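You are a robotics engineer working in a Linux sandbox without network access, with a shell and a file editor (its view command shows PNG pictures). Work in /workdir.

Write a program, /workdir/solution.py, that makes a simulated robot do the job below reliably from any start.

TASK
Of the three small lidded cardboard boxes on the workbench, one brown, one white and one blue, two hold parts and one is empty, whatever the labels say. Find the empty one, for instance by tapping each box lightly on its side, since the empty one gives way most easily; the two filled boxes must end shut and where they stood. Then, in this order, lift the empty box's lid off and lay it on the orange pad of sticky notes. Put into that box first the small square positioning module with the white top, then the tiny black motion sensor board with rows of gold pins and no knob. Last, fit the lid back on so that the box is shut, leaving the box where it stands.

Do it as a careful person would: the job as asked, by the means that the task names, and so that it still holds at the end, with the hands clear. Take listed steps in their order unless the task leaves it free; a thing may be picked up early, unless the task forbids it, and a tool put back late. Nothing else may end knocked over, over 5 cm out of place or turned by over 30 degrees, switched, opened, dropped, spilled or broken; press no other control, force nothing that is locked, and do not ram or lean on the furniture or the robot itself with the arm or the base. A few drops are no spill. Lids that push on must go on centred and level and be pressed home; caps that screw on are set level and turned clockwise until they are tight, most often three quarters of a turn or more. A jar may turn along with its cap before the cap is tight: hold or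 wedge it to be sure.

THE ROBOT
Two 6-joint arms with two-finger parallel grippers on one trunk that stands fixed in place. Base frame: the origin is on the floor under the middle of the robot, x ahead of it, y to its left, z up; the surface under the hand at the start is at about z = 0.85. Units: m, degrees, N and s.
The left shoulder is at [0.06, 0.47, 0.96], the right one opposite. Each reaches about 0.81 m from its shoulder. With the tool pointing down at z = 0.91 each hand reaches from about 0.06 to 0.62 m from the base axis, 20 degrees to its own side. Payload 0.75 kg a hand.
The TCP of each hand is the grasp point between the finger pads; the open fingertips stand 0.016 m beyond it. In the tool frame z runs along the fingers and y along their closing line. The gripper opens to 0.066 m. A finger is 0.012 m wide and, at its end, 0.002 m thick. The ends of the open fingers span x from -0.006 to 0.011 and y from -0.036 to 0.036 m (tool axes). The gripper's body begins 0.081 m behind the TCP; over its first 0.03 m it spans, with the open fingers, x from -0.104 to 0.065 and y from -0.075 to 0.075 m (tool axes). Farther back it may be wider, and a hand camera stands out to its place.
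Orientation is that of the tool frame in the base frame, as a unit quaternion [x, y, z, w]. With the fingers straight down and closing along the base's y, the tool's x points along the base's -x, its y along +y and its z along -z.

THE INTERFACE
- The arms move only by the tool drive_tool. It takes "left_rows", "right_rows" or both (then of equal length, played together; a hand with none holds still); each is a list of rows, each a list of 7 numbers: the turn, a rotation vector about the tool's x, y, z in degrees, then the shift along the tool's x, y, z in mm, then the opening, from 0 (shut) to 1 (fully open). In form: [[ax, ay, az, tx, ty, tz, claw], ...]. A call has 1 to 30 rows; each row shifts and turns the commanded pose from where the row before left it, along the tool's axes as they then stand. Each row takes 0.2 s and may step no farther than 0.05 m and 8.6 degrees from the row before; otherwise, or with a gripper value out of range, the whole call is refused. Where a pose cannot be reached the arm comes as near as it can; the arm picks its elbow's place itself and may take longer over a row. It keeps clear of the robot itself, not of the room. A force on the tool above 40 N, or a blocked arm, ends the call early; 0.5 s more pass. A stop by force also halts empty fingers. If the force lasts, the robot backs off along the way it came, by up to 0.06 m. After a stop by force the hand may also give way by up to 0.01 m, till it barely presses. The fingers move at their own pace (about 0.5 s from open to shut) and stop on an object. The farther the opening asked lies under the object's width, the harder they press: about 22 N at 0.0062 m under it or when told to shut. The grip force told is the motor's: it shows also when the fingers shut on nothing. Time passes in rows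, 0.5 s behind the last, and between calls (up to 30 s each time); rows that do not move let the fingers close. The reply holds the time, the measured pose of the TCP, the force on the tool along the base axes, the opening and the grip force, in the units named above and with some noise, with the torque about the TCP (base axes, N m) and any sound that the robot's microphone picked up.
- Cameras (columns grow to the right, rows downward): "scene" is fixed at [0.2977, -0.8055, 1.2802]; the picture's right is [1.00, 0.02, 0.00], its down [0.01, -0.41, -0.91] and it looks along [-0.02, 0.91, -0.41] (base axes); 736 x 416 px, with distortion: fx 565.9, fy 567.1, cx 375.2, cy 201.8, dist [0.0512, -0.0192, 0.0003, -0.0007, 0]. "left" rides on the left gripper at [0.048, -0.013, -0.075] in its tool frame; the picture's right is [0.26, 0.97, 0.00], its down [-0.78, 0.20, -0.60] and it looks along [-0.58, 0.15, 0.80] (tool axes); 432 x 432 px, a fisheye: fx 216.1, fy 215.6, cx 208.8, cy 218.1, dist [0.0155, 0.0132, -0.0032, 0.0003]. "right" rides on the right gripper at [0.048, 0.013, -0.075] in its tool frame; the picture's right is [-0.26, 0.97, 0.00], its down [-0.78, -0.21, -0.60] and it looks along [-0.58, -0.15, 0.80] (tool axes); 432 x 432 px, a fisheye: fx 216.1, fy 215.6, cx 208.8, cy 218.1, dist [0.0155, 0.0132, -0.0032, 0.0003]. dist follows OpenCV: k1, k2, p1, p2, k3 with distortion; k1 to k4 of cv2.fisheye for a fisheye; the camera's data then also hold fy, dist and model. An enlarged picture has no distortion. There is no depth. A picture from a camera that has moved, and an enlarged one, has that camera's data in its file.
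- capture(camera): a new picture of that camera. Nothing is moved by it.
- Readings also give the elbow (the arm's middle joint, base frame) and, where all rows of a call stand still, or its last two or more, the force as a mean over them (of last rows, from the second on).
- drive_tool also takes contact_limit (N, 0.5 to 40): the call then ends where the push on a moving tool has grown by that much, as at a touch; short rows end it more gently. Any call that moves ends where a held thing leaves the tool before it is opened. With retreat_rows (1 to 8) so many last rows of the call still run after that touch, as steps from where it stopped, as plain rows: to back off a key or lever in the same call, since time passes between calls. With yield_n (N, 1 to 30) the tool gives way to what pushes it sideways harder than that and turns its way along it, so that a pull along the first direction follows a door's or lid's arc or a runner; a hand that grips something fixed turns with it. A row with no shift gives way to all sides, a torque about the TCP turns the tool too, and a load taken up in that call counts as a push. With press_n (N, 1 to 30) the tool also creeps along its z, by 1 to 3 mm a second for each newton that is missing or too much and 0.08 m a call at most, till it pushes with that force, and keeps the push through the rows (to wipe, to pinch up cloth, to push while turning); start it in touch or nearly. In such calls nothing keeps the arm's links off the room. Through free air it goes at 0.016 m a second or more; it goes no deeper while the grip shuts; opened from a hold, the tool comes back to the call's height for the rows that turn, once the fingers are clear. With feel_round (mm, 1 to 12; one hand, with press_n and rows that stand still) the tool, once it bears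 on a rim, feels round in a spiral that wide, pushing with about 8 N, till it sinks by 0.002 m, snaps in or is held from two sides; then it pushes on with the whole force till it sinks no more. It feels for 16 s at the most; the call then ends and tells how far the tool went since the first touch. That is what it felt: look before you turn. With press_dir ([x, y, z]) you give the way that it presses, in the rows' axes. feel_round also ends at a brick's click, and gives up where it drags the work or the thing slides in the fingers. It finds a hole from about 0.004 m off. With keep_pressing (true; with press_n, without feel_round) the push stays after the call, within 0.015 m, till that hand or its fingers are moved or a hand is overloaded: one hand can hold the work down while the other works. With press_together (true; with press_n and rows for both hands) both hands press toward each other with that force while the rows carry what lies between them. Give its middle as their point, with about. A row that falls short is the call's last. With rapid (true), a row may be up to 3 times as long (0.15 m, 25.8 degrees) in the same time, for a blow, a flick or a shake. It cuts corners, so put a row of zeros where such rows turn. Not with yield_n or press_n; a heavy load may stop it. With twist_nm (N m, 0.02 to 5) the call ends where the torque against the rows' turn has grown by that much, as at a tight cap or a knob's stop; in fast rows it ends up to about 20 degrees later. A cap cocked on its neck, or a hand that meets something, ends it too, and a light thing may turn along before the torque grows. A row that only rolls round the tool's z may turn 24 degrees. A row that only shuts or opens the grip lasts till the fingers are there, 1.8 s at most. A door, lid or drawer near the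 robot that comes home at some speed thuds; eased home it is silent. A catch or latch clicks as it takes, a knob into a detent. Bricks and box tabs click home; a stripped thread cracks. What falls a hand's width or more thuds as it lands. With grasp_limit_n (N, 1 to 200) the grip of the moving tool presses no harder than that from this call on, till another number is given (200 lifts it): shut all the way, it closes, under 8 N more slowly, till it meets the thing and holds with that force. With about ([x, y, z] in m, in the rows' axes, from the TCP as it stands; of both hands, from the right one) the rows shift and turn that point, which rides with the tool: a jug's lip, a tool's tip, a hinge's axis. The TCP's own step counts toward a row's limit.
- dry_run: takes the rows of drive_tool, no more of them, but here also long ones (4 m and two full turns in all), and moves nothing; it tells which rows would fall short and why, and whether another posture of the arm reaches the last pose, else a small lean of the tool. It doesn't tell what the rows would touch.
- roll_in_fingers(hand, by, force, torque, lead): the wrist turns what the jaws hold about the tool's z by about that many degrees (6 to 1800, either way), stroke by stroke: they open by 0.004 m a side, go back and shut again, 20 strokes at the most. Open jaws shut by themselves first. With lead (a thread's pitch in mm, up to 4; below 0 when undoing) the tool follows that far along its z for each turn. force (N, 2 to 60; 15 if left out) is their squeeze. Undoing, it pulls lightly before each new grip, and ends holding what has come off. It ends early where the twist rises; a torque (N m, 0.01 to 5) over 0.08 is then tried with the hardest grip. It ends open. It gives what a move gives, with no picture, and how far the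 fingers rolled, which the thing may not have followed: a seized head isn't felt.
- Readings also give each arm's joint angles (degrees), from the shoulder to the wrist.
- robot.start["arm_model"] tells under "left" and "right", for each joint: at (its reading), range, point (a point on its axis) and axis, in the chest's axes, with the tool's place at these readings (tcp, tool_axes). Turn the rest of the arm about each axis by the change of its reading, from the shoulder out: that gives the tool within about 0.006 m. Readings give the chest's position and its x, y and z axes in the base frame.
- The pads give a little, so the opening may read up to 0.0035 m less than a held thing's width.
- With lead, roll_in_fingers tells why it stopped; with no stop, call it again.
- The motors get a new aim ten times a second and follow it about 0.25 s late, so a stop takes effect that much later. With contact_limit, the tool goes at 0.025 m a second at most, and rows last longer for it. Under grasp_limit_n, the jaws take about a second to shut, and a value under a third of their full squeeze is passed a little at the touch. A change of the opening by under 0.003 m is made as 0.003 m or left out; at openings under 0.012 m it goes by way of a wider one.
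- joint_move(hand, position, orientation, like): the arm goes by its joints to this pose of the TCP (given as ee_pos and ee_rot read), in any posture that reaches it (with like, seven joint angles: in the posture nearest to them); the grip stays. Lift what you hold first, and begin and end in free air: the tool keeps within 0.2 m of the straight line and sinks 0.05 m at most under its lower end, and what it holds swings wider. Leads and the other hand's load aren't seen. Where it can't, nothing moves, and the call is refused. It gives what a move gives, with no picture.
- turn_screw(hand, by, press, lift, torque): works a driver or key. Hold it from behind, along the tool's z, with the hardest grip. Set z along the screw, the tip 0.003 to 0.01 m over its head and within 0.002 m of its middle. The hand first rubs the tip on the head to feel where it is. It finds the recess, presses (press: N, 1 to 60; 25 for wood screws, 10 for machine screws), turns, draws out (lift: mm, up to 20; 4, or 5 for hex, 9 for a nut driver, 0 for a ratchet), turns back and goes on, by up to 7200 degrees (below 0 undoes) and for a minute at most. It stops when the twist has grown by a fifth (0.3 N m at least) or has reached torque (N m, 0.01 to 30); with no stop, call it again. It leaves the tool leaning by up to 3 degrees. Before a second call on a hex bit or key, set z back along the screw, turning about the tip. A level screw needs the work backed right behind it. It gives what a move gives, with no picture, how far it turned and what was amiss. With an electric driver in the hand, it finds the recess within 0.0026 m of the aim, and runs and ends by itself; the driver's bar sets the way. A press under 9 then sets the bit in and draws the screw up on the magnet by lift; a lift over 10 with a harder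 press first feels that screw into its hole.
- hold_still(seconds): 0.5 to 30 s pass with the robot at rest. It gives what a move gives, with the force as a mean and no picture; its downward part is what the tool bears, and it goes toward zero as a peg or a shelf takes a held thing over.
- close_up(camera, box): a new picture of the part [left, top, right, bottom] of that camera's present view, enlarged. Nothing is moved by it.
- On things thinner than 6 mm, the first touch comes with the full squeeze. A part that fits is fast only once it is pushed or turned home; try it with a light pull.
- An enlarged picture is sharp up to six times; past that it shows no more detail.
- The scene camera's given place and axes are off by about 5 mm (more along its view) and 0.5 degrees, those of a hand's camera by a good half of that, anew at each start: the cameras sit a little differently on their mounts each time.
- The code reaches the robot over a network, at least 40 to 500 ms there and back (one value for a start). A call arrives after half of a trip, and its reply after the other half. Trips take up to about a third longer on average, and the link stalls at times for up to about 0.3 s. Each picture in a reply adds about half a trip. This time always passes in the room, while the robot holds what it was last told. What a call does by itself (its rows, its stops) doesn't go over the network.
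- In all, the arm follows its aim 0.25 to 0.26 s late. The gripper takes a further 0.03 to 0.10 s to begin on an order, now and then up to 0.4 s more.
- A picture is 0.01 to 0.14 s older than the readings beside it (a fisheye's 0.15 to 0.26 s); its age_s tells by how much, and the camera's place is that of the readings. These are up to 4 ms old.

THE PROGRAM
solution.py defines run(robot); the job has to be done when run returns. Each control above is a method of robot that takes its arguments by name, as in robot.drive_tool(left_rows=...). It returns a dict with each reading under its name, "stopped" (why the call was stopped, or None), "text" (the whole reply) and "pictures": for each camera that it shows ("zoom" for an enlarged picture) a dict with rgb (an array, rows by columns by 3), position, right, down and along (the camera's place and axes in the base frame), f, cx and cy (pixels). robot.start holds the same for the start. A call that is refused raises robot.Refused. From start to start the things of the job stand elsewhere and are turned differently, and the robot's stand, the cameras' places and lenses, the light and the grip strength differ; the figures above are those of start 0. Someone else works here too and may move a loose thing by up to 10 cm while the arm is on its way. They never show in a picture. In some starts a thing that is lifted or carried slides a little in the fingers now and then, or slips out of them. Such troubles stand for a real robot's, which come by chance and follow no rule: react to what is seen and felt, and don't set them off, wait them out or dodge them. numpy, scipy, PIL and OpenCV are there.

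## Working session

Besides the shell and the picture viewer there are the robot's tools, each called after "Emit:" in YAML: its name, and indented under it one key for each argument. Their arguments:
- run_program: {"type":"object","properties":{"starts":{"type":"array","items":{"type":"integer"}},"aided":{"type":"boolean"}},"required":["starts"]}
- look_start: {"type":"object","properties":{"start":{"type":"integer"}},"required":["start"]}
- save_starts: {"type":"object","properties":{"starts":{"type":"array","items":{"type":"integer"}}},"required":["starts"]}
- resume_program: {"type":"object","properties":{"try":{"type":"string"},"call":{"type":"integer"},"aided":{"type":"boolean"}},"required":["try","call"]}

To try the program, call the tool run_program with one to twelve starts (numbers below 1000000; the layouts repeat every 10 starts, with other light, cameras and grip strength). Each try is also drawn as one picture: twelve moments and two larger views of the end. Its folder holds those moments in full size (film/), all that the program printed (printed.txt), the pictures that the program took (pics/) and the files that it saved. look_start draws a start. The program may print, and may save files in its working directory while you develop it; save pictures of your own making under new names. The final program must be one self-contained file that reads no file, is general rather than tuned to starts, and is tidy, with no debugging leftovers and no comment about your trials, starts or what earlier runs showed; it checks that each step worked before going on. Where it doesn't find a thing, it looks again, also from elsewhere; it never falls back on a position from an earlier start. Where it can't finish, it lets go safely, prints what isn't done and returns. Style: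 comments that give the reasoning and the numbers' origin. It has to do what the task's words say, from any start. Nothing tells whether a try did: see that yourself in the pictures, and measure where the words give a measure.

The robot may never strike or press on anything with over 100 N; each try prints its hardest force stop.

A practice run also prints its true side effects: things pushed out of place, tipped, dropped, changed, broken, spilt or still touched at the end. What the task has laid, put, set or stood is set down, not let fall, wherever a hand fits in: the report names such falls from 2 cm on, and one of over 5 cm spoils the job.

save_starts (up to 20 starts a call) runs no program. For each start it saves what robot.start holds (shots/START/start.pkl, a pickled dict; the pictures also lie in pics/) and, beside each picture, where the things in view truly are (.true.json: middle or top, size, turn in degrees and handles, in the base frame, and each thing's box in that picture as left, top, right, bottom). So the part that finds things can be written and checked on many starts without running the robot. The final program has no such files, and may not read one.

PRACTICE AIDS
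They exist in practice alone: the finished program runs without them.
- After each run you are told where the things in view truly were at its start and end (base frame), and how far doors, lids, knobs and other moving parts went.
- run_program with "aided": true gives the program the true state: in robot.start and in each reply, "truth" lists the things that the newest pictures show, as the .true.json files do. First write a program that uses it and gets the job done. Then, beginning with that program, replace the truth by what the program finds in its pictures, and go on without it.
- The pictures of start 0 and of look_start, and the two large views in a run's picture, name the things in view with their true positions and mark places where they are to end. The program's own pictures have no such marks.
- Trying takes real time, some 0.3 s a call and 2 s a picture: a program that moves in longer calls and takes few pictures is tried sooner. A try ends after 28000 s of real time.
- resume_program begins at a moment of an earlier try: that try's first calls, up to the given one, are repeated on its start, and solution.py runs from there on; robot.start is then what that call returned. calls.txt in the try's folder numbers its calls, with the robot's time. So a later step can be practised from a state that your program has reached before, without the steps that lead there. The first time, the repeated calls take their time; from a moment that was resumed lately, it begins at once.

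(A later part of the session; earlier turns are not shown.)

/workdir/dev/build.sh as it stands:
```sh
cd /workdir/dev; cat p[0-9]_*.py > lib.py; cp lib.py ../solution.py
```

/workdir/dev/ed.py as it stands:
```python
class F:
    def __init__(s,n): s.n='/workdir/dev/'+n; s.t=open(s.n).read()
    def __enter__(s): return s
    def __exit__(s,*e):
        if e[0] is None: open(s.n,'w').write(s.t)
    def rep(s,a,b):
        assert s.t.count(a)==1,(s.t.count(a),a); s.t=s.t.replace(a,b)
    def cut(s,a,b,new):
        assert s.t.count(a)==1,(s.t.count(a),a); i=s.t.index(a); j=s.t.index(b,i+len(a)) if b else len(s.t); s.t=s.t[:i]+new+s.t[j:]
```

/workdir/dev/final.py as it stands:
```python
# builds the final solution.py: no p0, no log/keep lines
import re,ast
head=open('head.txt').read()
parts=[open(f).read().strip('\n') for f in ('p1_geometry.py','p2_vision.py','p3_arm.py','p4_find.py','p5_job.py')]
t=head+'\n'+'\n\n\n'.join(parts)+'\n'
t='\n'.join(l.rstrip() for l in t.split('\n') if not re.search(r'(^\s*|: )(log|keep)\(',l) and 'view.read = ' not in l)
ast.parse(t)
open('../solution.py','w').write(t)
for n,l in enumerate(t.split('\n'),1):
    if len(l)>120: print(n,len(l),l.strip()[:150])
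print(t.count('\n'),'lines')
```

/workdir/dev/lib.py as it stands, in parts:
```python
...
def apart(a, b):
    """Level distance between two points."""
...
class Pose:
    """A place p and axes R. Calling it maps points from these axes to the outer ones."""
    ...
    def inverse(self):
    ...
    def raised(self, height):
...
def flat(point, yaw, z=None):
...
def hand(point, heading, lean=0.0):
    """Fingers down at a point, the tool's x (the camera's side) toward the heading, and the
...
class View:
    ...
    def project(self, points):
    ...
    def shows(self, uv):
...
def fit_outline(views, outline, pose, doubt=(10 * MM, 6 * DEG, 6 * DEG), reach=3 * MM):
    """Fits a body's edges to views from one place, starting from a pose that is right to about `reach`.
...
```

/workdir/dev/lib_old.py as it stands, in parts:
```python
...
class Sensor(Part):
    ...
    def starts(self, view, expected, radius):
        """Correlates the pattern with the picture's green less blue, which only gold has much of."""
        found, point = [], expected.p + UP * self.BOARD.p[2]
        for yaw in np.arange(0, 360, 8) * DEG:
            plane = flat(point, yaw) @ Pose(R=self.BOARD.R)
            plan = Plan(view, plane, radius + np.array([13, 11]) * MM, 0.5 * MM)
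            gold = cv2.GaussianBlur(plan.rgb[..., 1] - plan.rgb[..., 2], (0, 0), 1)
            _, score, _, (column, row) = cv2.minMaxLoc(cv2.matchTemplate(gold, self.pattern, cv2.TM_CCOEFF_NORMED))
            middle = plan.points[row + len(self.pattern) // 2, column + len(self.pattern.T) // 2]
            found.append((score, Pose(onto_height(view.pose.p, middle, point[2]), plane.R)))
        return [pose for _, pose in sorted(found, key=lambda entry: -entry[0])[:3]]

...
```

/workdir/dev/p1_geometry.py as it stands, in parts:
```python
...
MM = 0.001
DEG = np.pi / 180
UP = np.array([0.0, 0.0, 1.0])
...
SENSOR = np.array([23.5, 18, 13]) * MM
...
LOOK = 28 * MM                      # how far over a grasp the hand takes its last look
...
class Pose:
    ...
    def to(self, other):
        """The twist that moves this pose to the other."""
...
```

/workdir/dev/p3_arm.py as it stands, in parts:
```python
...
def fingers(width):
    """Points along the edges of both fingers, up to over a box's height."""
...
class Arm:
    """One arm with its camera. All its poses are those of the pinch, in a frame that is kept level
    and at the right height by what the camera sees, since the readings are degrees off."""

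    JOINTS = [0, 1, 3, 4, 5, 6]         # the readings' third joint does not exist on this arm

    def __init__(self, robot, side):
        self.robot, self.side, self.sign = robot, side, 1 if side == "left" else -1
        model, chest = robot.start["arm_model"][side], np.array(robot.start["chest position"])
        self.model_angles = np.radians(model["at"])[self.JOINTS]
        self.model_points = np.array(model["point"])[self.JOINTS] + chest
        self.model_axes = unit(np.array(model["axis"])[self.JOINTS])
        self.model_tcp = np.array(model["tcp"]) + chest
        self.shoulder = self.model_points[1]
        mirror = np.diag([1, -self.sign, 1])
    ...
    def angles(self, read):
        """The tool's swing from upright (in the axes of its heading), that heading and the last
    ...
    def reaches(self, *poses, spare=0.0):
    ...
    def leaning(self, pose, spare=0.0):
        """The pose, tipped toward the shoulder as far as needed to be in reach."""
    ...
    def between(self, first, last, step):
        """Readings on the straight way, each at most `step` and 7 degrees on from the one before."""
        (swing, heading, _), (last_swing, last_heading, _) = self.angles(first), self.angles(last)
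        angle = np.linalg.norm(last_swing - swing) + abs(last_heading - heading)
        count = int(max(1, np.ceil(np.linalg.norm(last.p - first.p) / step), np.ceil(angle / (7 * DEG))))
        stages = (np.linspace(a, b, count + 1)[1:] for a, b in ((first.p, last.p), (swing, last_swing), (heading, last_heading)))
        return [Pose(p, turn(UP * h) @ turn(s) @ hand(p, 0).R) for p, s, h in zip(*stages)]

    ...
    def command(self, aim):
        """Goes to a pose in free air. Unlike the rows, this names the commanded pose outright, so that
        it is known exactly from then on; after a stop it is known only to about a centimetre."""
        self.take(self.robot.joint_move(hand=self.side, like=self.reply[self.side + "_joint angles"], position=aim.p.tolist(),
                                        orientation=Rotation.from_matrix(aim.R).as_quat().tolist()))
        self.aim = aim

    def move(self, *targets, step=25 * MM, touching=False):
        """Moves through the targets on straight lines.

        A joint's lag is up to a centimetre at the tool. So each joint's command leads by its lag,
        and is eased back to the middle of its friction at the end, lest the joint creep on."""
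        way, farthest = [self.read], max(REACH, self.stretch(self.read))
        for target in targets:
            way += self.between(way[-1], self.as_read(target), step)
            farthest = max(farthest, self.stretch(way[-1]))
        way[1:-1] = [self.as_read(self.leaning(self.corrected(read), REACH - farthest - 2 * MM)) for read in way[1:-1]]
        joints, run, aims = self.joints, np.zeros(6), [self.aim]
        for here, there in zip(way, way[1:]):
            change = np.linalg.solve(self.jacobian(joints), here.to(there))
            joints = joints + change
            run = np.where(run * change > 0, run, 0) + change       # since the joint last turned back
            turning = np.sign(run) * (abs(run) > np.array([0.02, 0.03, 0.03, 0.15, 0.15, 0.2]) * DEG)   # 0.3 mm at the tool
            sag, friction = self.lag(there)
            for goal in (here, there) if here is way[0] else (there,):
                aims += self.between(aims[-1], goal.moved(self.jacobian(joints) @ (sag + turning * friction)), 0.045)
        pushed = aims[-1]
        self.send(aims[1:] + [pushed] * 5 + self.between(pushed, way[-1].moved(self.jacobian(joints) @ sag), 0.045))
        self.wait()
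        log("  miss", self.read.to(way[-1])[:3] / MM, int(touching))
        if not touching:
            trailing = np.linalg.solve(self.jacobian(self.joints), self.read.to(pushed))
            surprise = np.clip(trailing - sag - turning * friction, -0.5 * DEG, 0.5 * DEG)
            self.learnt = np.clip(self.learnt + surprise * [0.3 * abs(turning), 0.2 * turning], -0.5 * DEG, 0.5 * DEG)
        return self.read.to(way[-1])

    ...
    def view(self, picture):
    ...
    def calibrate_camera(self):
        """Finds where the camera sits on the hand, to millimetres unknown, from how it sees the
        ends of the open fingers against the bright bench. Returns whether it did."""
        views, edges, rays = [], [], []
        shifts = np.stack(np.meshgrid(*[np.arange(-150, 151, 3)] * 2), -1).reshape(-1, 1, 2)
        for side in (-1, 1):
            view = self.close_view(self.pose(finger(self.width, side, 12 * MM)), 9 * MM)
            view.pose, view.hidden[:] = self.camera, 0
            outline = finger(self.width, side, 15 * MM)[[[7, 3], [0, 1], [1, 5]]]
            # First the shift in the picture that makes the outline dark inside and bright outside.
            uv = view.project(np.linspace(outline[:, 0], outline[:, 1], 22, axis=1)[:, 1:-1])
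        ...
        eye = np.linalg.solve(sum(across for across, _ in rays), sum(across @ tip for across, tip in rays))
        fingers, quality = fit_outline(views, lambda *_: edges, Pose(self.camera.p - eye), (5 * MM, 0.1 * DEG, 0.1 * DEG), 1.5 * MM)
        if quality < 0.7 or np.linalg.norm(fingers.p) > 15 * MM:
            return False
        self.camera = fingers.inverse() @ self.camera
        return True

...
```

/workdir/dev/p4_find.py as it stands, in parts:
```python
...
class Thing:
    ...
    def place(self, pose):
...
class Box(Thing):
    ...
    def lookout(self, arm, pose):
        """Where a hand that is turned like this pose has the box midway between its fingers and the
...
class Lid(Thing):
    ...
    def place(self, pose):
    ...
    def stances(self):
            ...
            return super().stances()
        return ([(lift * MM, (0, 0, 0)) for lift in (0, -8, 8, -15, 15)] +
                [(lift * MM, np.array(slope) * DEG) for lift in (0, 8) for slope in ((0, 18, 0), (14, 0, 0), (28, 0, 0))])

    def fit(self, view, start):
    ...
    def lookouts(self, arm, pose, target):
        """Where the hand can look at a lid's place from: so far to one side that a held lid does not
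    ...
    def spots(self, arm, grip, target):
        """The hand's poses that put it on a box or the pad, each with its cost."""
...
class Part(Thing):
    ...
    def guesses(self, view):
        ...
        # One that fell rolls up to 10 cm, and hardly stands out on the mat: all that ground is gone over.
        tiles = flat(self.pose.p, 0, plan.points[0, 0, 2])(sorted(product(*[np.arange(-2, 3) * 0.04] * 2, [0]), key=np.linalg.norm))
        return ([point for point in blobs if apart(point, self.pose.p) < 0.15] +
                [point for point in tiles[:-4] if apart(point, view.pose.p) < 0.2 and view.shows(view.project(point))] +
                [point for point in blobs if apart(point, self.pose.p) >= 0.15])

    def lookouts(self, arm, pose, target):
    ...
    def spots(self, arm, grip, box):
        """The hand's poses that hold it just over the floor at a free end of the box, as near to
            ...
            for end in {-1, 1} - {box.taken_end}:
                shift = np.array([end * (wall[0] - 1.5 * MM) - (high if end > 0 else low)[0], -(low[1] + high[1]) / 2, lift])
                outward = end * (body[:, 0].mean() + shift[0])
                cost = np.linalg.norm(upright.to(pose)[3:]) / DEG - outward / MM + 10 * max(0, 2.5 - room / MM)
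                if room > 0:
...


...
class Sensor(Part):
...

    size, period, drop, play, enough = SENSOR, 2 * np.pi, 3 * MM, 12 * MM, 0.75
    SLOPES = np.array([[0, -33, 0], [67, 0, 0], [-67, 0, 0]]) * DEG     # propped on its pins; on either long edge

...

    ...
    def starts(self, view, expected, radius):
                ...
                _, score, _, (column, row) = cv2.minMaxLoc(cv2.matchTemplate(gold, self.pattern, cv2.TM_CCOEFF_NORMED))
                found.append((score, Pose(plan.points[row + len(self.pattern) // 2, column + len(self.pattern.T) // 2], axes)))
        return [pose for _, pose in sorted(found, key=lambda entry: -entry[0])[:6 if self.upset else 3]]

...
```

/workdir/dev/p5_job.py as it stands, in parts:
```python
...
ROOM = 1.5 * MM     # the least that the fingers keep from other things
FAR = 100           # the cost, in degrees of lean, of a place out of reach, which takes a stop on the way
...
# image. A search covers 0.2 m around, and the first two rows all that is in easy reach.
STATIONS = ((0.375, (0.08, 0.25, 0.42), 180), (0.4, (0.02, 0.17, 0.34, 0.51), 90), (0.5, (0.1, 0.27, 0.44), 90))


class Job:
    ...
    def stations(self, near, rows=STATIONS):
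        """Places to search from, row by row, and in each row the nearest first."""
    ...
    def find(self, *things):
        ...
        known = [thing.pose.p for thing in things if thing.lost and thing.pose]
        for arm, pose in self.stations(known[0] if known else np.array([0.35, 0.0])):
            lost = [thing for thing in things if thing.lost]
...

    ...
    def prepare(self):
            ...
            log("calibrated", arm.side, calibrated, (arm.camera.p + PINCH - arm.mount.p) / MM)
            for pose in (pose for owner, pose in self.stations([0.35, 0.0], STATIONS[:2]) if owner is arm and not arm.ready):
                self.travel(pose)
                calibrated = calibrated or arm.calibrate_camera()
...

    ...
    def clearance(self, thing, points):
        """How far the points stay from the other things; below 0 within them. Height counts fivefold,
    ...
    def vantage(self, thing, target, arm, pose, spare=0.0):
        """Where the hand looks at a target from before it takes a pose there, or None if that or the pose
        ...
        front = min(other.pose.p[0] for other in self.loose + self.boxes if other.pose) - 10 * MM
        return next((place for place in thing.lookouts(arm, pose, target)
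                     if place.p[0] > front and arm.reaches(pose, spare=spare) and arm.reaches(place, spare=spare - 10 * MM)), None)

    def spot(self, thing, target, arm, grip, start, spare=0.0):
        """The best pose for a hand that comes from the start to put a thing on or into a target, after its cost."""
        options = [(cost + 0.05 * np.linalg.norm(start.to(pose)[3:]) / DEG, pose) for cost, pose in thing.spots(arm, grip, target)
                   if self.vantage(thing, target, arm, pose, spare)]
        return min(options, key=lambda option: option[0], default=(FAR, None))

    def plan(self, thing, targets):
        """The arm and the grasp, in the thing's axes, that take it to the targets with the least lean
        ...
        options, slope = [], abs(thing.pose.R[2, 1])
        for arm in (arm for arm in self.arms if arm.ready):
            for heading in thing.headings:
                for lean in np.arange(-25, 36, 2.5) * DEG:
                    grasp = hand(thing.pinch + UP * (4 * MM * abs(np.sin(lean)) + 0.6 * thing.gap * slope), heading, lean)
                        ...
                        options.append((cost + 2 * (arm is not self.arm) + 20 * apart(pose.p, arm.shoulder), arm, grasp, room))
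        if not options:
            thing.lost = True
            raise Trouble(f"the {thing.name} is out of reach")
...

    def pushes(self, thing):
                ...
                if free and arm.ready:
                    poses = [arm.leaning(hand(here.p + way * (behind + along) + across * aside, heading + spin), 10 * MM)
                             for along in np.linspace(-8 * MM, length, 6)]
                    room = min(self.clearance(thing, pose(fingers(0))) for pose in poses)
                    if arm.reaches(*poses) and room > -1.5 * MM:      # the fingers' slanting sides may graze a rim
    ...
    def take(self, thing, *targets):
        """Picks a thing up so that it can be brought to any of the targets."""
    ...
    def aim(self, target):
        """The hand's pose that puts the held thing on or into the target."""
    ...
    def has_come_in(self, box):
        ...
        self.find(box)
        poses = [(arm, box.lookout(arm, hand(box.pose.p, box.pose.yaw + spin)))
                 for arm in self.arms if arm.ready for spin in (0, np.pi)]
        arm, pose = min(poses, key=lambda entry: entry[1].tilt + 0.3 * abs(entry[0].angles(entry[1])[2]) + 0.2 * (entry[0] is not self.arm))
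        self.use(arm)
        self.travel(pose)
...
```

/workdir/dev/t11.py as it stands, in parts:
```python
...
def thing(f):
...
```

```bash
cd /workdir/dev && cp -r /workdir/dev /tmp/dev_backup_$(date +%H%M) && cat > tidy.py <<'EOF'
from ed import F
with F('p3_arm.py') as f:
    f.rep('''        stages = (np.linspace(a, b, count + 1)[1:] for a, b in ((first.p, last.p), (swing, last_swing), (heading, last_heading)))
''','''        ends = (first.p, last.p), (swing, last_swing), (heading, last_heading)
        stages = (np.linspace(a, b, count + 1)[1:] for a, b in ends)
''')
    f.rep('''        self.take(self.robot.joint_move(hand=self.side, like=self.reply[self.side + "_joint angles"], position=aim.p.tolist(),
                                        orientation=Rotation.from_matrix(aim.R).as_quat().tolist()))
''','''        self.take(self.robot.joint_move(hand=self.side, position=aim.p.tolist(),
                                        orientation=Rotation.from_matrix(aim.R).as_quat().tolist(),
                                        like=self.reply[self.side + "_joint angles"]))
''')
    f.rep('''            turning = np.sign(run) * (abs(run) > np.array([0.02, 0.03, 0.03, 0.15, 0.15, 0.2]) * DEG)   # 0.3 mm at the tool
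''','''            turning = np.sign(run) * (abs(run) > self.NOTABLE)
''')
    f.rep('''    JOINTS = [0, 1, 3, 4, 5, 6]         # the readings' third joint does not exist on this arm
''','''    JOINTS = [0, 1, 3, 4, 5, 6]         # the readings' third joint does not exist on this arm
    NOTABLE = np.array([0.02, 0.03, 0.03, 0.15, 0.15, 0.2]) * DEG       # turns that move the tool about 0.3 mm
''')
    f.rep('''        fingers, quality = fit_outline(views, lambda *_: edges, Pose(self.camera.p - eye), (5 * MM, 0.1 * DEG, 0.1 * DEG), 1.5 * MM)
        if quality < 0.7 or np.linalg.norm(fingers.p) > 15 * MM:
            return False
        self.camera = fingers.inverse() @ self.camera
''','''        doubt = 5 * MM, 0.1 * DEG, 0.1 * DEG
        seen, quality = fit_outline(views, lambda *_: edges, Pose(self.camera.p - eye), doubt, 1.5 * MM)
        if quality < 0.7 or np.linalg.norm(seen.p) > 15 * MM:
            return False
        self.camera = seen.inverse() @ self.camera
''')
with F('p4_find.py') as f:
    f.rep('''        return ([(lift * MM, (0, 0, 0)) for lift in (0, -8, 8, -15, 15)] +
                [(lift * MM, np.array(slope) * DEG) for lift in (0, 8) for slope in ((0, 18, 0), (14, 0, 0), (28, 0, 0))])
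''','''        slopes = np.array([[0, 18, 0], [14, 0, 0], [28, 0, 0]]) * DEG
        return ([(lift * MM, (0, 0, 0)) for lift in (0, -8, 8, -15, 15)] +
                [(lift * MM, slope) for lift in (0, 8) for slope in slopes])
''')
    f.rep('''        tiles = flat(self.pose.p, 0, plan.points[0, 0, 2])(sorted(product(*[np.arange(-2, 3) * 0.04] * 2, [0]), key=np.linalg.norm))
        return ([point for point in blobs if apart(point, self.pose.p) < 0.15] +
                [point for point in tiles[:-4] if apart(point, view.pose.p) < 0.2 and view.shows(view.project(point))] +
''','''        grid = sorted(product(*[np.arange(-2, 3) * 0.04] * 2, [0]), key=np.linalg.norm)[:-4]    # without its corners
        tiles = flat(self.pose.p, 0, plan.points[0, 0, 2])(grid)
        return ([point for point in blobs if apart(point, self.pose.p) < 0.15] +
                [point for point in tiles if apart(point, view.pose.p) < 0.2 and view.shows(view.project(point))] +
''')
    f.rep('''                shift = np.array([end * (wall[0] - 1.5 * MM) - (high if end > 0 else low)[0], -(low[1] + high[1]) / 2, lift])
''','''                along = end * (wall[0] - 1.5 * MM) - (high if end > 0 else low)[0]
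                shift = np.array([along, -(low[1] + high[1]) / 2, lift])
''')
    f.rep('''                outward = end * (body[:, 0].mean() + shift[0])
''','''                outward = end * (body[:, 0].mean() + along)
''')
    f.rep('''                found.append((score, Pose(plan.points[row + len(self.pattern) // 2, column + len(self.pattern.T) // 2], axes)))
''','''                middle = plan.points[row + len(self.pattern) // 2, column + len(self.pattern.T) // 2]
                found.append((score, Pose(middle, axes)))
''')
    f.rep('''    size, period, drop, play, enough = SENSOR, 2 * np.pi, 3 * MM, 12 * MM, 0.75
''','''    size, period, drop, enough = SENSOR, 2 * np.pi, 3 * MM, 0.75
    play = 12 * MM      # held by its pins, it reads 10 mm narrower than its board
''')
with F('p5_job.py') as f:
    f.rep('''            for pose in (pose for owner, pose in self.stations([0.35, 0.0], STATIONS[:2]) if owner is arm and not arm.ready):
''','''            stations = self.stations(AHEAD, STATIONS[:2])
            for pose in (pose for owner, pose in stations if owner is arm and not arm.ready):
''')
    f.rep('''self.stations(known[0] if known else np.array([0.35, 0.0]))''','''self.stations(known[0] if known else AHEAD)''')
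    f.rep('''(0.5, (0.1, 0.27, 0.44), 90))
''','''(0.5, (0.1, 0.27, 0.44), 90))
AHEAD = (0.35, 0.0)     # where a search begins if nothing better is known
''')
    f.rep('''        return next((place for place in thing.lookouts(arm, pose, target)
                     if place.p[0] > front and arm.reaches(pose, spare=spare) and arm.reaches(place, spare=spare - 10 * MM)), None)
''','''        for place in thing.lookouts(arm, pose, target):
            if place.p[0] > front and arm.reaches(pose, spare=spare) and arm.reaches(place, spare=spare - 10 * MM):
                return place
        return None
''')
    f.rep('''        options = [(cost + 0.05 * np.linalg.norm(start.to(pose)[3:]) / DEG, pose) for cost, pose in thing.spots(arm, grip, target)
                   if self.vantage(thing, target, arm, pose, spare)]
''','''        options = [(cost + 0.05 * np.linalg.norm(start.to(pose)[3:]) / DEG, pose)
                   for cost, pose in thing.spots(arm, grip, target) if self.vantage(thing, target, arm, pose, spare)]
''')
    f.cut('''        for arm in (arm for arm in self.arms if arm.ready):
            for heading in thing.headings:
''','''        if not options:
''','''        arms = [arm for arm in self.arms if arm.ready]
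        for arm, heading, lean in product(arms, thing.headings, np.arange(-25, 36, 2.5) * DEG):
            # A leaning fingertip's corner, and the lower finger at a sloping thing, dip toward the bench.
            grasp = hand(thing.pinch + UP * (4 * MM * abs(np.sin(lean)) + 0.6 * thing.gap * slope), heading, lean)
            pose = thing.pose @ grasp
            if arm.reaches(pose.raised(LOOK), spare=10 * MM) and self.vantage(thing, thing, arm, pose, 10 * MM):
                room = self.clearance(thing, pose(fingers(thing.width + 2 * thing.gap)))
                cost = pose.tilt / DEG + 5 * max(0, 8 - room / MM) + FAR * (room < ROOM)
                cost += sum(self.spot(thing, target, arm, grasp.inverse(), pose, 10 * MM)[0] for target in targets)
                options.append((cost + 2 * (arm is not self.arm) + 20 * apart(pose.p, arm.shoulder), arm, grasp, room))
''')
    f.rep('''                    poses = [arm.leaning(hand(here.p + way * (behind + along) + across * aside, heading + spin), 10 * MM)
                             for along in np.linspace(-8 * MM, length, 6)]
''','''                    points = here.p + way * (behind + np.linspace(-8 * MM, length, 6)[:, None]) + across * aside
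                    poses = [arm.leaning(hand(point, heading + spin), 10 * MM) for point in points]
''')
    f.rep('''        poses = [(arm, box.lookout(arm, hand(box.pose.p, box.pose.yaw + spin)))
                 for arm in self.arms if arm.ready for spin in (0, np.pi)]
        arm, pose = min(poses, key=lambda entry: entry[1].tilt + 0.3 * abs(entry[0].angles(entry[1])[2]) + 0.2 * (entry[0] is not self.arm))
''','''        options = []
        for arm, spin in product([arm for arm in self.arms if arm.ready], (0, np.pi)):
            pose = box.lookout(arm, hand(box.pose.p, box.pose.yaw + spin))
            options.append((pose.tilt + 0.3 * abs(arm.angles(pose)[2]) + 0.2 * (arm is not self.arm), arm, pose))
        _, arm, pose = min(options, key=lambda option: option[0])
''')
EOF
python3 tidy.py && python3 final.py && grep -n "log(\|keep(" p[1-5]*.py | head -60
```

```text
1460 lines
p3_arm.py:135:            log("  force", np.linalg.norm(self.reply[self.side + "_ft_force"]), self.stretch(self.read) / MM)
p3_arm.py:148:            log("  waiting", (self.read.p - read.p) / MM, (self.width - width) / MM)
p3_arm.py:180:        log("  miss", self.read.to(way[-1])[:3] / MM, int(touching))
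p3_arm.py:250:            grey = np.log(cv2.GaussianBlur(view.rgb.mean(2), (0, 0), 2) + 20)
p4_find.py:12:    tone = np.log(cv2.GaussianBlur(plan.rgb, (0, 0), 1) + 20)
p4_find.py:42:        log("  guesses", self.name, [round(score, 2) for score, _ in found])
p4_find.py:64:            log("    fit", self.name, pose, quality)
p4_find.py:132:        log("  contents", self.name, seen.mean(), f"{sharp.sum() / seen.sum():.3f} {dark.sum() / seen.sum():.3f}", plan.local[sharp, 0].sum())
p4_find.py:175:        red, _, blue = np.log(card / white).T
p4_find.py:201:        tone = np.log(plan.rgb + 20)
p4_find.py:271:        if min(len(top), len(rim)) >= 20: log("    module rim", np.median(rim) / np.percentile(top.mean(1), 5))
p4_find.py:296:        log("    back", self.shade(view, pose), detail(bare).mean(), red - blue, green - (red + blue) / 2, np.median(bare.rgb))
p5_job.py:66:        log("  note", thing.name, pose, self.arm.side, "level", turn_vector(self.arm.level)[:2] / DEG, "rise", self.arm.rise / MM)
p5_job.py:72:        keep("wide", wide)
p5_job.py:79:                    keep("scan " + thing.name, close[tuple(point)], point=point)
p5_job.py:104:        keep("look " + thing.name, view, expected=expected)
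p5_job.py:125:        log("  again", thing.name, before[0].inverse() @ thing.pose)
p5_job.py:128:            log("roll", self.arm.side, self.arm.roll / DEG)
p5_job.py:135:            log("calibrated", arm.side, calibrated, (arm.camera.p + PINCH - arm.mount.p) / MM)
p5_job.py:203:        log("plan", thing.name, cost, arm.side, thing.pose @ grasp, room / MM)
p5_job.py:249:        log("gripped", thing.name, arm.width / MM, arm.pose.inverse() @ thing.pose)
p5_job.py:265:        log("push", thing.name, arm.side, first, last)
p5_job.py:284:        keep("held " + thing.name, view, expected=expected)
p5_job.py:286:        log("regard", thing.name, pose and expected.inverse() @ pose.spun_toward(expected, thing.period))
p5_job.py:360:        log("check", lid.name, seat.spun_toward(lid.pose, target.period).inverse() @ lid.pose, off / MM)
p5_job.py:449:        log("in box", box.pose.inverse() @ pose @ self.grip, box.pose.inverse() @ pose)
p5_job.py:469:                log("STEP", step.__name__, *[thing.name for thing in things], self.arm.reply["clock"])
p5_job.py:475:                log("TROUBLE", trouble)
```

```bash
cd /workdir/dev && sh build.sh && cat e_flip.py && cat lib.py e_flip.py > ../solution.py && python3 -c "import ast;ast.parse(open('/workdir/solution.py').read())" && cat N.sh
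```

```text
RNG = np.random.default_rng(int(os.getcwd().split('start')[-1]) + 1000 * int(os.getcwd().split('/')[-1][:3]))
S = dict(budget=0)
_take = Job.take
def take(job, part, *targets):
    _take(job, part, *targets)
    arm = job.arm
    if part not in job.parts: return
    print("took", part.name[:6], round(part.width / MM), round(part.pinch[0] / MM), round(arm.width / MM, 1))
    if not S['budget']: return
    S['budget'] -= 1
    here = arm.pose
    shifts = RNG.uniform(-1, 1, (200, 3)) * [.05, .08, 0]
    p = next((here.p + s for s in shifts if job.is_free(part, flat(here.p + s, 0, BENCH + .01))), here.p)
    for _ in range(50):
        a = RNG.uniform(0, 2 * np.pi)
        pose = Pose(np.r_[p[:2], BENCH + RNG.uniform(.045, .055)], here.R).moved(np.r_[0, 0, 0, np.array([np.cos(a), np.sin(a), 0]) * RNG.uniform(25, 50) * DEG])
        if arm.reaches(pose, spare=.01) and pose.tilt < 52 * DEG and pose.R[2, 0] > -.1: break
    else: pose = here
    arm.move(here.level_with(CARRY + .02), pose.level_with(CARRY + .02), pose)
    arm.grip(arm.width + 10 * MM)
    log("DROP", part.name, arm.pose)
    arm.move(arm.pose.raised(.02))
    raise Trouble("test drop")
Job.take = take
_attempt = Job.attempt
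def attempt(job, step, *things):
    if step.__name__ == 'put_in': S['budget'] = 2 if things[0] is job.parts[0] else 3
    return _attempt(job, step, *things)
Job.attempt = attempt
# N.sh run : compact story
grep -E 'STEP|TROUBLE|DROP|gripped|  view|note .*<|push|^plan' /workdir/runs/$1/log.txt | awk '/  view/{v=$2; next} /note/{print "n" v, $0; next} {print}' | sed -E 's/motion sensor board/S/; s/positioning module/M/; s/ tilt \[[^]]*\]>//; s/ (left|right) level.*//; s/  note//; s/ +/ /g; s/\.[0-9]+//g; s/TROUBLE the/!!/' | tr '\n' '|' | sed 's/STEP/\nSTEP/g' | cut -c1-${2:-420}; echo
```

Emit:
run_program:
  starts: [2,7,8]

```text
start 2: the program ran to its end; ended at 887 s after 537 calls; force stops 0; side effects: none; picture: runs/055_start2/film.png
truly, at the start (base frame, m): box lid middle [0.38, -0.039, 0.869], turned -90.0 degrees; sticky notes middle [0.312, -0.309, 0.855], turned 141.0 degrees; positioning module middle [0.434, -0.06, 0.853], turned 85.0 degrees; parts box middle [0.38, -0.039, 0.861], turned -90.0 degrees; motion sensor board middle [0.426, -0.271, 0.856], turned 142.0 degrees; box lid middle [0.28, 0.121, 0.869], turned -90.0 degrees; box lid middle [0.25, -0.039, 0.869], turned -90.0 degrees; parts box middle [0.28, 0.121, 0.861], turned -90.0 degrees; parts box middle [0.25, -0.039, 0.861], turned -90.0 degrees; soldering iron middle [0.629, -0.425, 0.891], turned 0.0 degrees; header board middle [0.63, -0.295, 0.858], turned -90.0 degrees; encoder knob middle [0.509, 0.019, 0.875], turned to 0.0 degrees (shut 0.0, open 360.0); black lead middle [0.499, -0.033, 0.864]; rotary encoder middle [0.513, 0.019, 0.859], turned -87.0 degrees; display module middle [0.513, 0.066, 0.854], turned -88.0 degrees; servo plug middle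 [0.573, -0.186, 0.853], turned 0.0 degrees
truly, at the end (base frame, m): box lid middle [0.38, -0.039, 0.869], turned -91.0 degrees; sticky notes middle [0.312, -0.309, 0.855], turned 141.0 degrees; positioning module middle [0.379, -0.027, 0.855], turned 179.0 degrees; parts box middle [0.381, -0.038, 0.861], turned -91.0 degrees; motion sensor board middle [0.379, -0.053, 0.854], turned -91.0 degrees; probe lead middle [0.542, 0.524, 0.857]; brass tip cleaner middle [0.56, -0.51, 0.863], turned -90.0 degrees; iron cord middle [0.551, -0.582, 0.857]; solder spool middle [0.57, -0.605, 0.888], turned to -0.0 degrees (shut 0.0, open 360.0); box lid middle [0.28, 0.121, 0.869], turned -90.0 degrees; soldering iron middle [0.629, -0.425, 0.891], turned 0.0 degrees; parts box middle [0.28, 0.121, 0.861], turned -90.0 degrees; solder reel stand middle [0.57, -0.605, 0.874], turned -90.0 degrees; probe lead middle [0.61, 0.495, 0.86]; test probe middle [0.615, 0.365, 0.857], turned -90.0 degrees; red lead middle [0.503, 0.145, 0.865]
truly, parts that move: encoder knob turns from 0 (shut) to 360 (open) degrees: 0 at the start, 0 to 0 on the way, 0 at the end; servo tester switch turns from -12 (shut) to 12 (open) degrees: -12 at the start, -12 to -12 on the way, -12 at the end; servo tester dial turns from -90 (shut) to 90 (open) degrees: 0 at the start, 0 to 0 on the way, 0 at the end; meter dial turns from -60 (shut) to 60 (open) degrees: -60 at the start, -60 to -60 on the way, -60 at the end; solder spool turns from 0 (shut) to 360 (open) degrees: -0 at the start, -0 to -0 on the way, -0 at the end
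The white box is empty.
took positi 22 0 21.0
Trouble: test drop.
took positi 22 0 21.0
Trouble: test drop.
took positi 22 0 22.2
took motion 18 0 17.1
Trouble: test drop.
took motion 18 8 7.2
Trouble: test drop.
took motion 22 0 21.3
Trouble: test drop.
took motion 18 8 7.2
Done: both parts are in the white box, and it is shut.

start 7: the program ran to its end; ended at 917 s after 555 calls; force stops 0; side effects: none; picture: runs/055_start7/film.png
truly, at the start (base frame, m): box lid middle [0.38, 0.237, 0.869], turned -90.0 degrees; sticky notes middle [0.238, -0.037, 0.855], turned -9.0 degrees; positioning module middle [0.447, 0.289, 0.853], turned 129.0 degrees; parts box middle [0.38, 0.237, 0.861], turned -90.0 degrees; motion sensor board middle [0.431, 0.107, 0.856], turned -39.0 degrees; brass tip cleaner middle [0.56, -0.51, 0.863], turned -90.0 degrees; solder wire middle [0.538, -0.602, 0.876]; iron cord middle [0.552, -0.582, 0.857]; solder spool middle [0.57, -0.605, 0.888], turned to -0.0 degrees (shut 0.0, open 360.0); soldering iron middle [0.629, -0.425, 0.891], turned 0.0 degrees; box lid middle [0.28, 0.397, 0.869], turned -90.0 degrees; solder reel stand middle [0.57, -0.605, 0.874], turned -90.0 degrees; parts box middle [0.28, 0.397, 0.861], turned -90.0 degrees; box lid middle [0.25, 0.237, 0.869], turned -90.0 degrees; iron rest middle [0.657, -0.425, 0.876], turned -90.0 degrees; parts box middle [0.25, 0.237, 0.861], turned -90.0 degrees
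truly, at the end (base frame, m): box lid middle [0.382, 0.237, 0.869], turned -89.0 degrees; sticky notes middle [0.238, -0.037, 0.855], turned -9.0 degrees; positioning module middle [0.382, 0.247, 0.855], turned -179.0 degrees; parts box middle [0.382, 0.237, 0.861], turned -89.0 degrees; motion sensor board middle [0.382, 0.225, 0.858], turned -88.0 degrees; box lid middle [0.28, 0.397, 0.869], turned -90.0 degrees; parts box middle [0.28, 0.397, 0.861], turned -90.0 degrees; box lid middle [0.25, 0.237, 0.869], turned -90.0 degrees; parts box middle [0.25, 0.237, 0.861], turned -90.0 degrees; probe lead middle [0.542, 0.524, 0.857]; brass tip cleaner middle [0.56, -0.51, 0.863], turned -90.0 degrees; solder wire middle [0.538, -0.602, 0.876]; iron cord middle [0.552, -0.582, 0.857]; solder spool middle [0.57, -0.605, 0.888], turned to -0.0 degrees (shut 0.0, open 360.0); soldering iron middle [0.629, -0.425, 0.891], turned 0.0 degrees; solder reel stand middle [0.57, -0.605, 0.874], turned -90.0 degrees
truly, parts that move: solder spool turns from 0 (shut) to 360 (open) degrees: -0 at the start, -0 to -0 on the way, -0 at the end; servo tester switch turns from -12 (shut) to 12 (open) degrees: -12 at the start, -12 to -12 on the way, -12 at the end; servo tester dial turns from -90 (shut) to 90 (open) degrees: 0 at the start, 0 to 0 on the way, 0 at the end; encoder knob turns from 0 (shut) to 360 (open) degrees: 0 at the start, 0 to 0 on the way, 0 at the end
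The white box is empty.
took positi 22 0 21.0
Trouble: test drop.
took positi 22 0 21.5
Trouble: test drop.
took positi 22 0 21.5
took motion 18 0 17.3
Trouble: test drop.
took motion 18 0 17.3
Trouble: test drop.
took motion 18 0 17.3
Trouble: test drop.
took motion 18 0 17.3
Done: both parts are in the white box, and it is shut.

start 8: the program ran to its end; ended at 886 s after 558 calls; force stops 0; side effects: none; picture: runs/055_start8/film.png
truly, at the start (base frame, m): box lid middle [0.38, 0.195, 0.869], turned -90.0 degrees; sticky notes middle [0.293, 0.091, 0.855], turned -40.0 degrees; positioning module middle [0.418, 0.274, 0.853], turned 63.0 degrees; parts box middle [0.38, 0.195, 0.861], turned -90.0 degrees; motion sensor board middle [0.433, 0.158, 0.856], turned -56.0 degrees; box lid middle [0.28, 0.355, 0.869], turned -90.0 degrees; brass tip cleaner middle [0.56, -0.56, 0.863], turned -90.0 degrees; parts box middle [0.28, 0.355, 0.861], turned -90.0 degrees; soldering iron middle [0.629, -0.475, 0.891], turned 0.0 degrees; box lid middle [0.25, 0.195, 0.869], turned -90.0 degrees; solder wire middle [0.538, -0.652, 0.876]; iron cord middle [0.552, -0.632, 0.857]; parts box middle [0.25, 0.195, 0.861], turned -90.0 degrees; solder spool middle [0.57, -0.655, 0.888], turned to -0.0 degrees (shut 0.0, open 360.0); solder reel stand middle [0.57, -0.655, 0.874], turned -90.0 degrees; header board middle [0.63, -0.345, 0.858], turned -90.0 degrees
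truly, at the end (base frame, m): box lid middle [0.38, 0.197, 0.869], turned -89.0 degrees; sticky notes middle [0.293, 0.091, 0.855], turned -40.0 degrees; positioning module middle [0.38, 0.189, 0.855], turned -178.0 degrees; parts box middle [0.381, 0.196, 0.861], turned -89.0 degrees; motion sensor board middle [0.38, 0.214, 0.854], turned 179.0 degrees; box lid middle [0.28, 0.355, 0.869], turned -90.0 degrees; parts box middle [0.28, 0.355, 0.861], turned -90.0 degrees; box lid middle [0.25, 0.195, 0.869], turned -90.0 degrees; parts box middle [0.25, 0.195, 0.861], turned -90.0 degrees; probe lead middle [0.542, 0.474, 0.857]; brass tip cleaner middle [0.56, -0.56, 0.863], turned -90.0 degrees; solder wire middle [0.538, -0.652, 0.876]; soldering iron middle [0.629, -0.475, 0.891], turned 0.0 degrees; iron cord middle [0.552, -0.632, 0.857]; probe lead middle [0.61, 0.445, 0.86]; solder spool middle [0.57, -0.655, 0.888], turned to -0.0 degrees (shut 0.0, open 360.0)
truly, parts that move: solder spool turns from 0 (shut) to 360 (open) degrees: -0 at the start, -0 to -0 on the way, -0 at the end; encoder knob turns from 0 (shut) to 360 (open) degrees: 0 at the start, 0 to 0 on the way, 0 at the end; servo tester switch turns from -12 (shut) to 12 (open) degrees: -12 at the start, -12 to -12 on the way, -12 at the end; servo tester dial turns from -90 (shut) to 90 (open) degrees: 0 at the start, 0 to 0 on the way, 0 at the end; minus contact spring slides from 0 (shut) to 2 (open) mm: -0 at the start, -0 to -0 on the way, -0 at the end; meter dial turns from -60 (shut) to 60 (open) degrees: -60 at the start, -60 to -60 on the way, -60 at the end
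The white box is empty.
took positi 22 0 21.0
Trouble: test drop.
took positi 22 0 22.2
Trouble: the left arm was stopped: stopped in row 13 (left hand): the held thing left the tool; the commanded pose is now the measured one.
took positi 22 0 21.4
Trouble: the motion sensor board is not where it was expected.
took motion 18 0 17.3
Trouble: test drop.
took motion 18 8 7.4
Trouble: test drop.
Trouble: the motion sensor board is not where it was expected.
Trouble: the motion sensor board is not where it was expected.
took motion 18 8 7.7
Trouble: test drop.
took motion 18 8 7.7
Done: both parts are in the white box, and it is shut.
```

```bash
cd /workdir/dev && python3 final.py && cp ../solution.py /workdir/dev/final_056.py && md5sum ../solution.py && grep -n "log(\|keep(\|open(\|import os\|truth" ../solution.py; ls /workdir/runs | sed 's/.*start//' | sort -n | uniq | tr '\n' ' '; ls /workdir/shots | sort -n | tr '\n' ' '
```

```text
1460 lines
ed162c9fdc8ffa3cbb462e8f396d8f91  ../solution.py
570:            grey = np.log(cv2.GaussianBlur(view.rgb.mean(2), (0, 0), 2) + 20)
615:    tone = np.log(cv2.GaussianBlur(plan.rgb, (0, 0), 1) + 20)
775:        red, _, blue = np.log(card / white).T
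801:        tone = np.log(plan.rgb + 20)
0 1 2 3 4 5 6 7 8 9 10 11 12 13 14 15 16 17 18 19 20 21 22 23 24 25 26 27 28 29 30 31 36 37 39 40 104 114 122 138 140 141 142 151 156 0 1 2 3 4 5 6 7 8 9 10 11 12 13 14 15 16 17 18 19 100 101 102 103 104 105 106 107 108 109 110 111 112 113 114 115 116 117 118 119 120 121 122 123 124 125 126 127 128 129 130 131 132 133 134 135 136 137 138 139 140 141 142 143 144 145 146 147 148 149 150 151 152 153 154 155 156 157 158 159 
```

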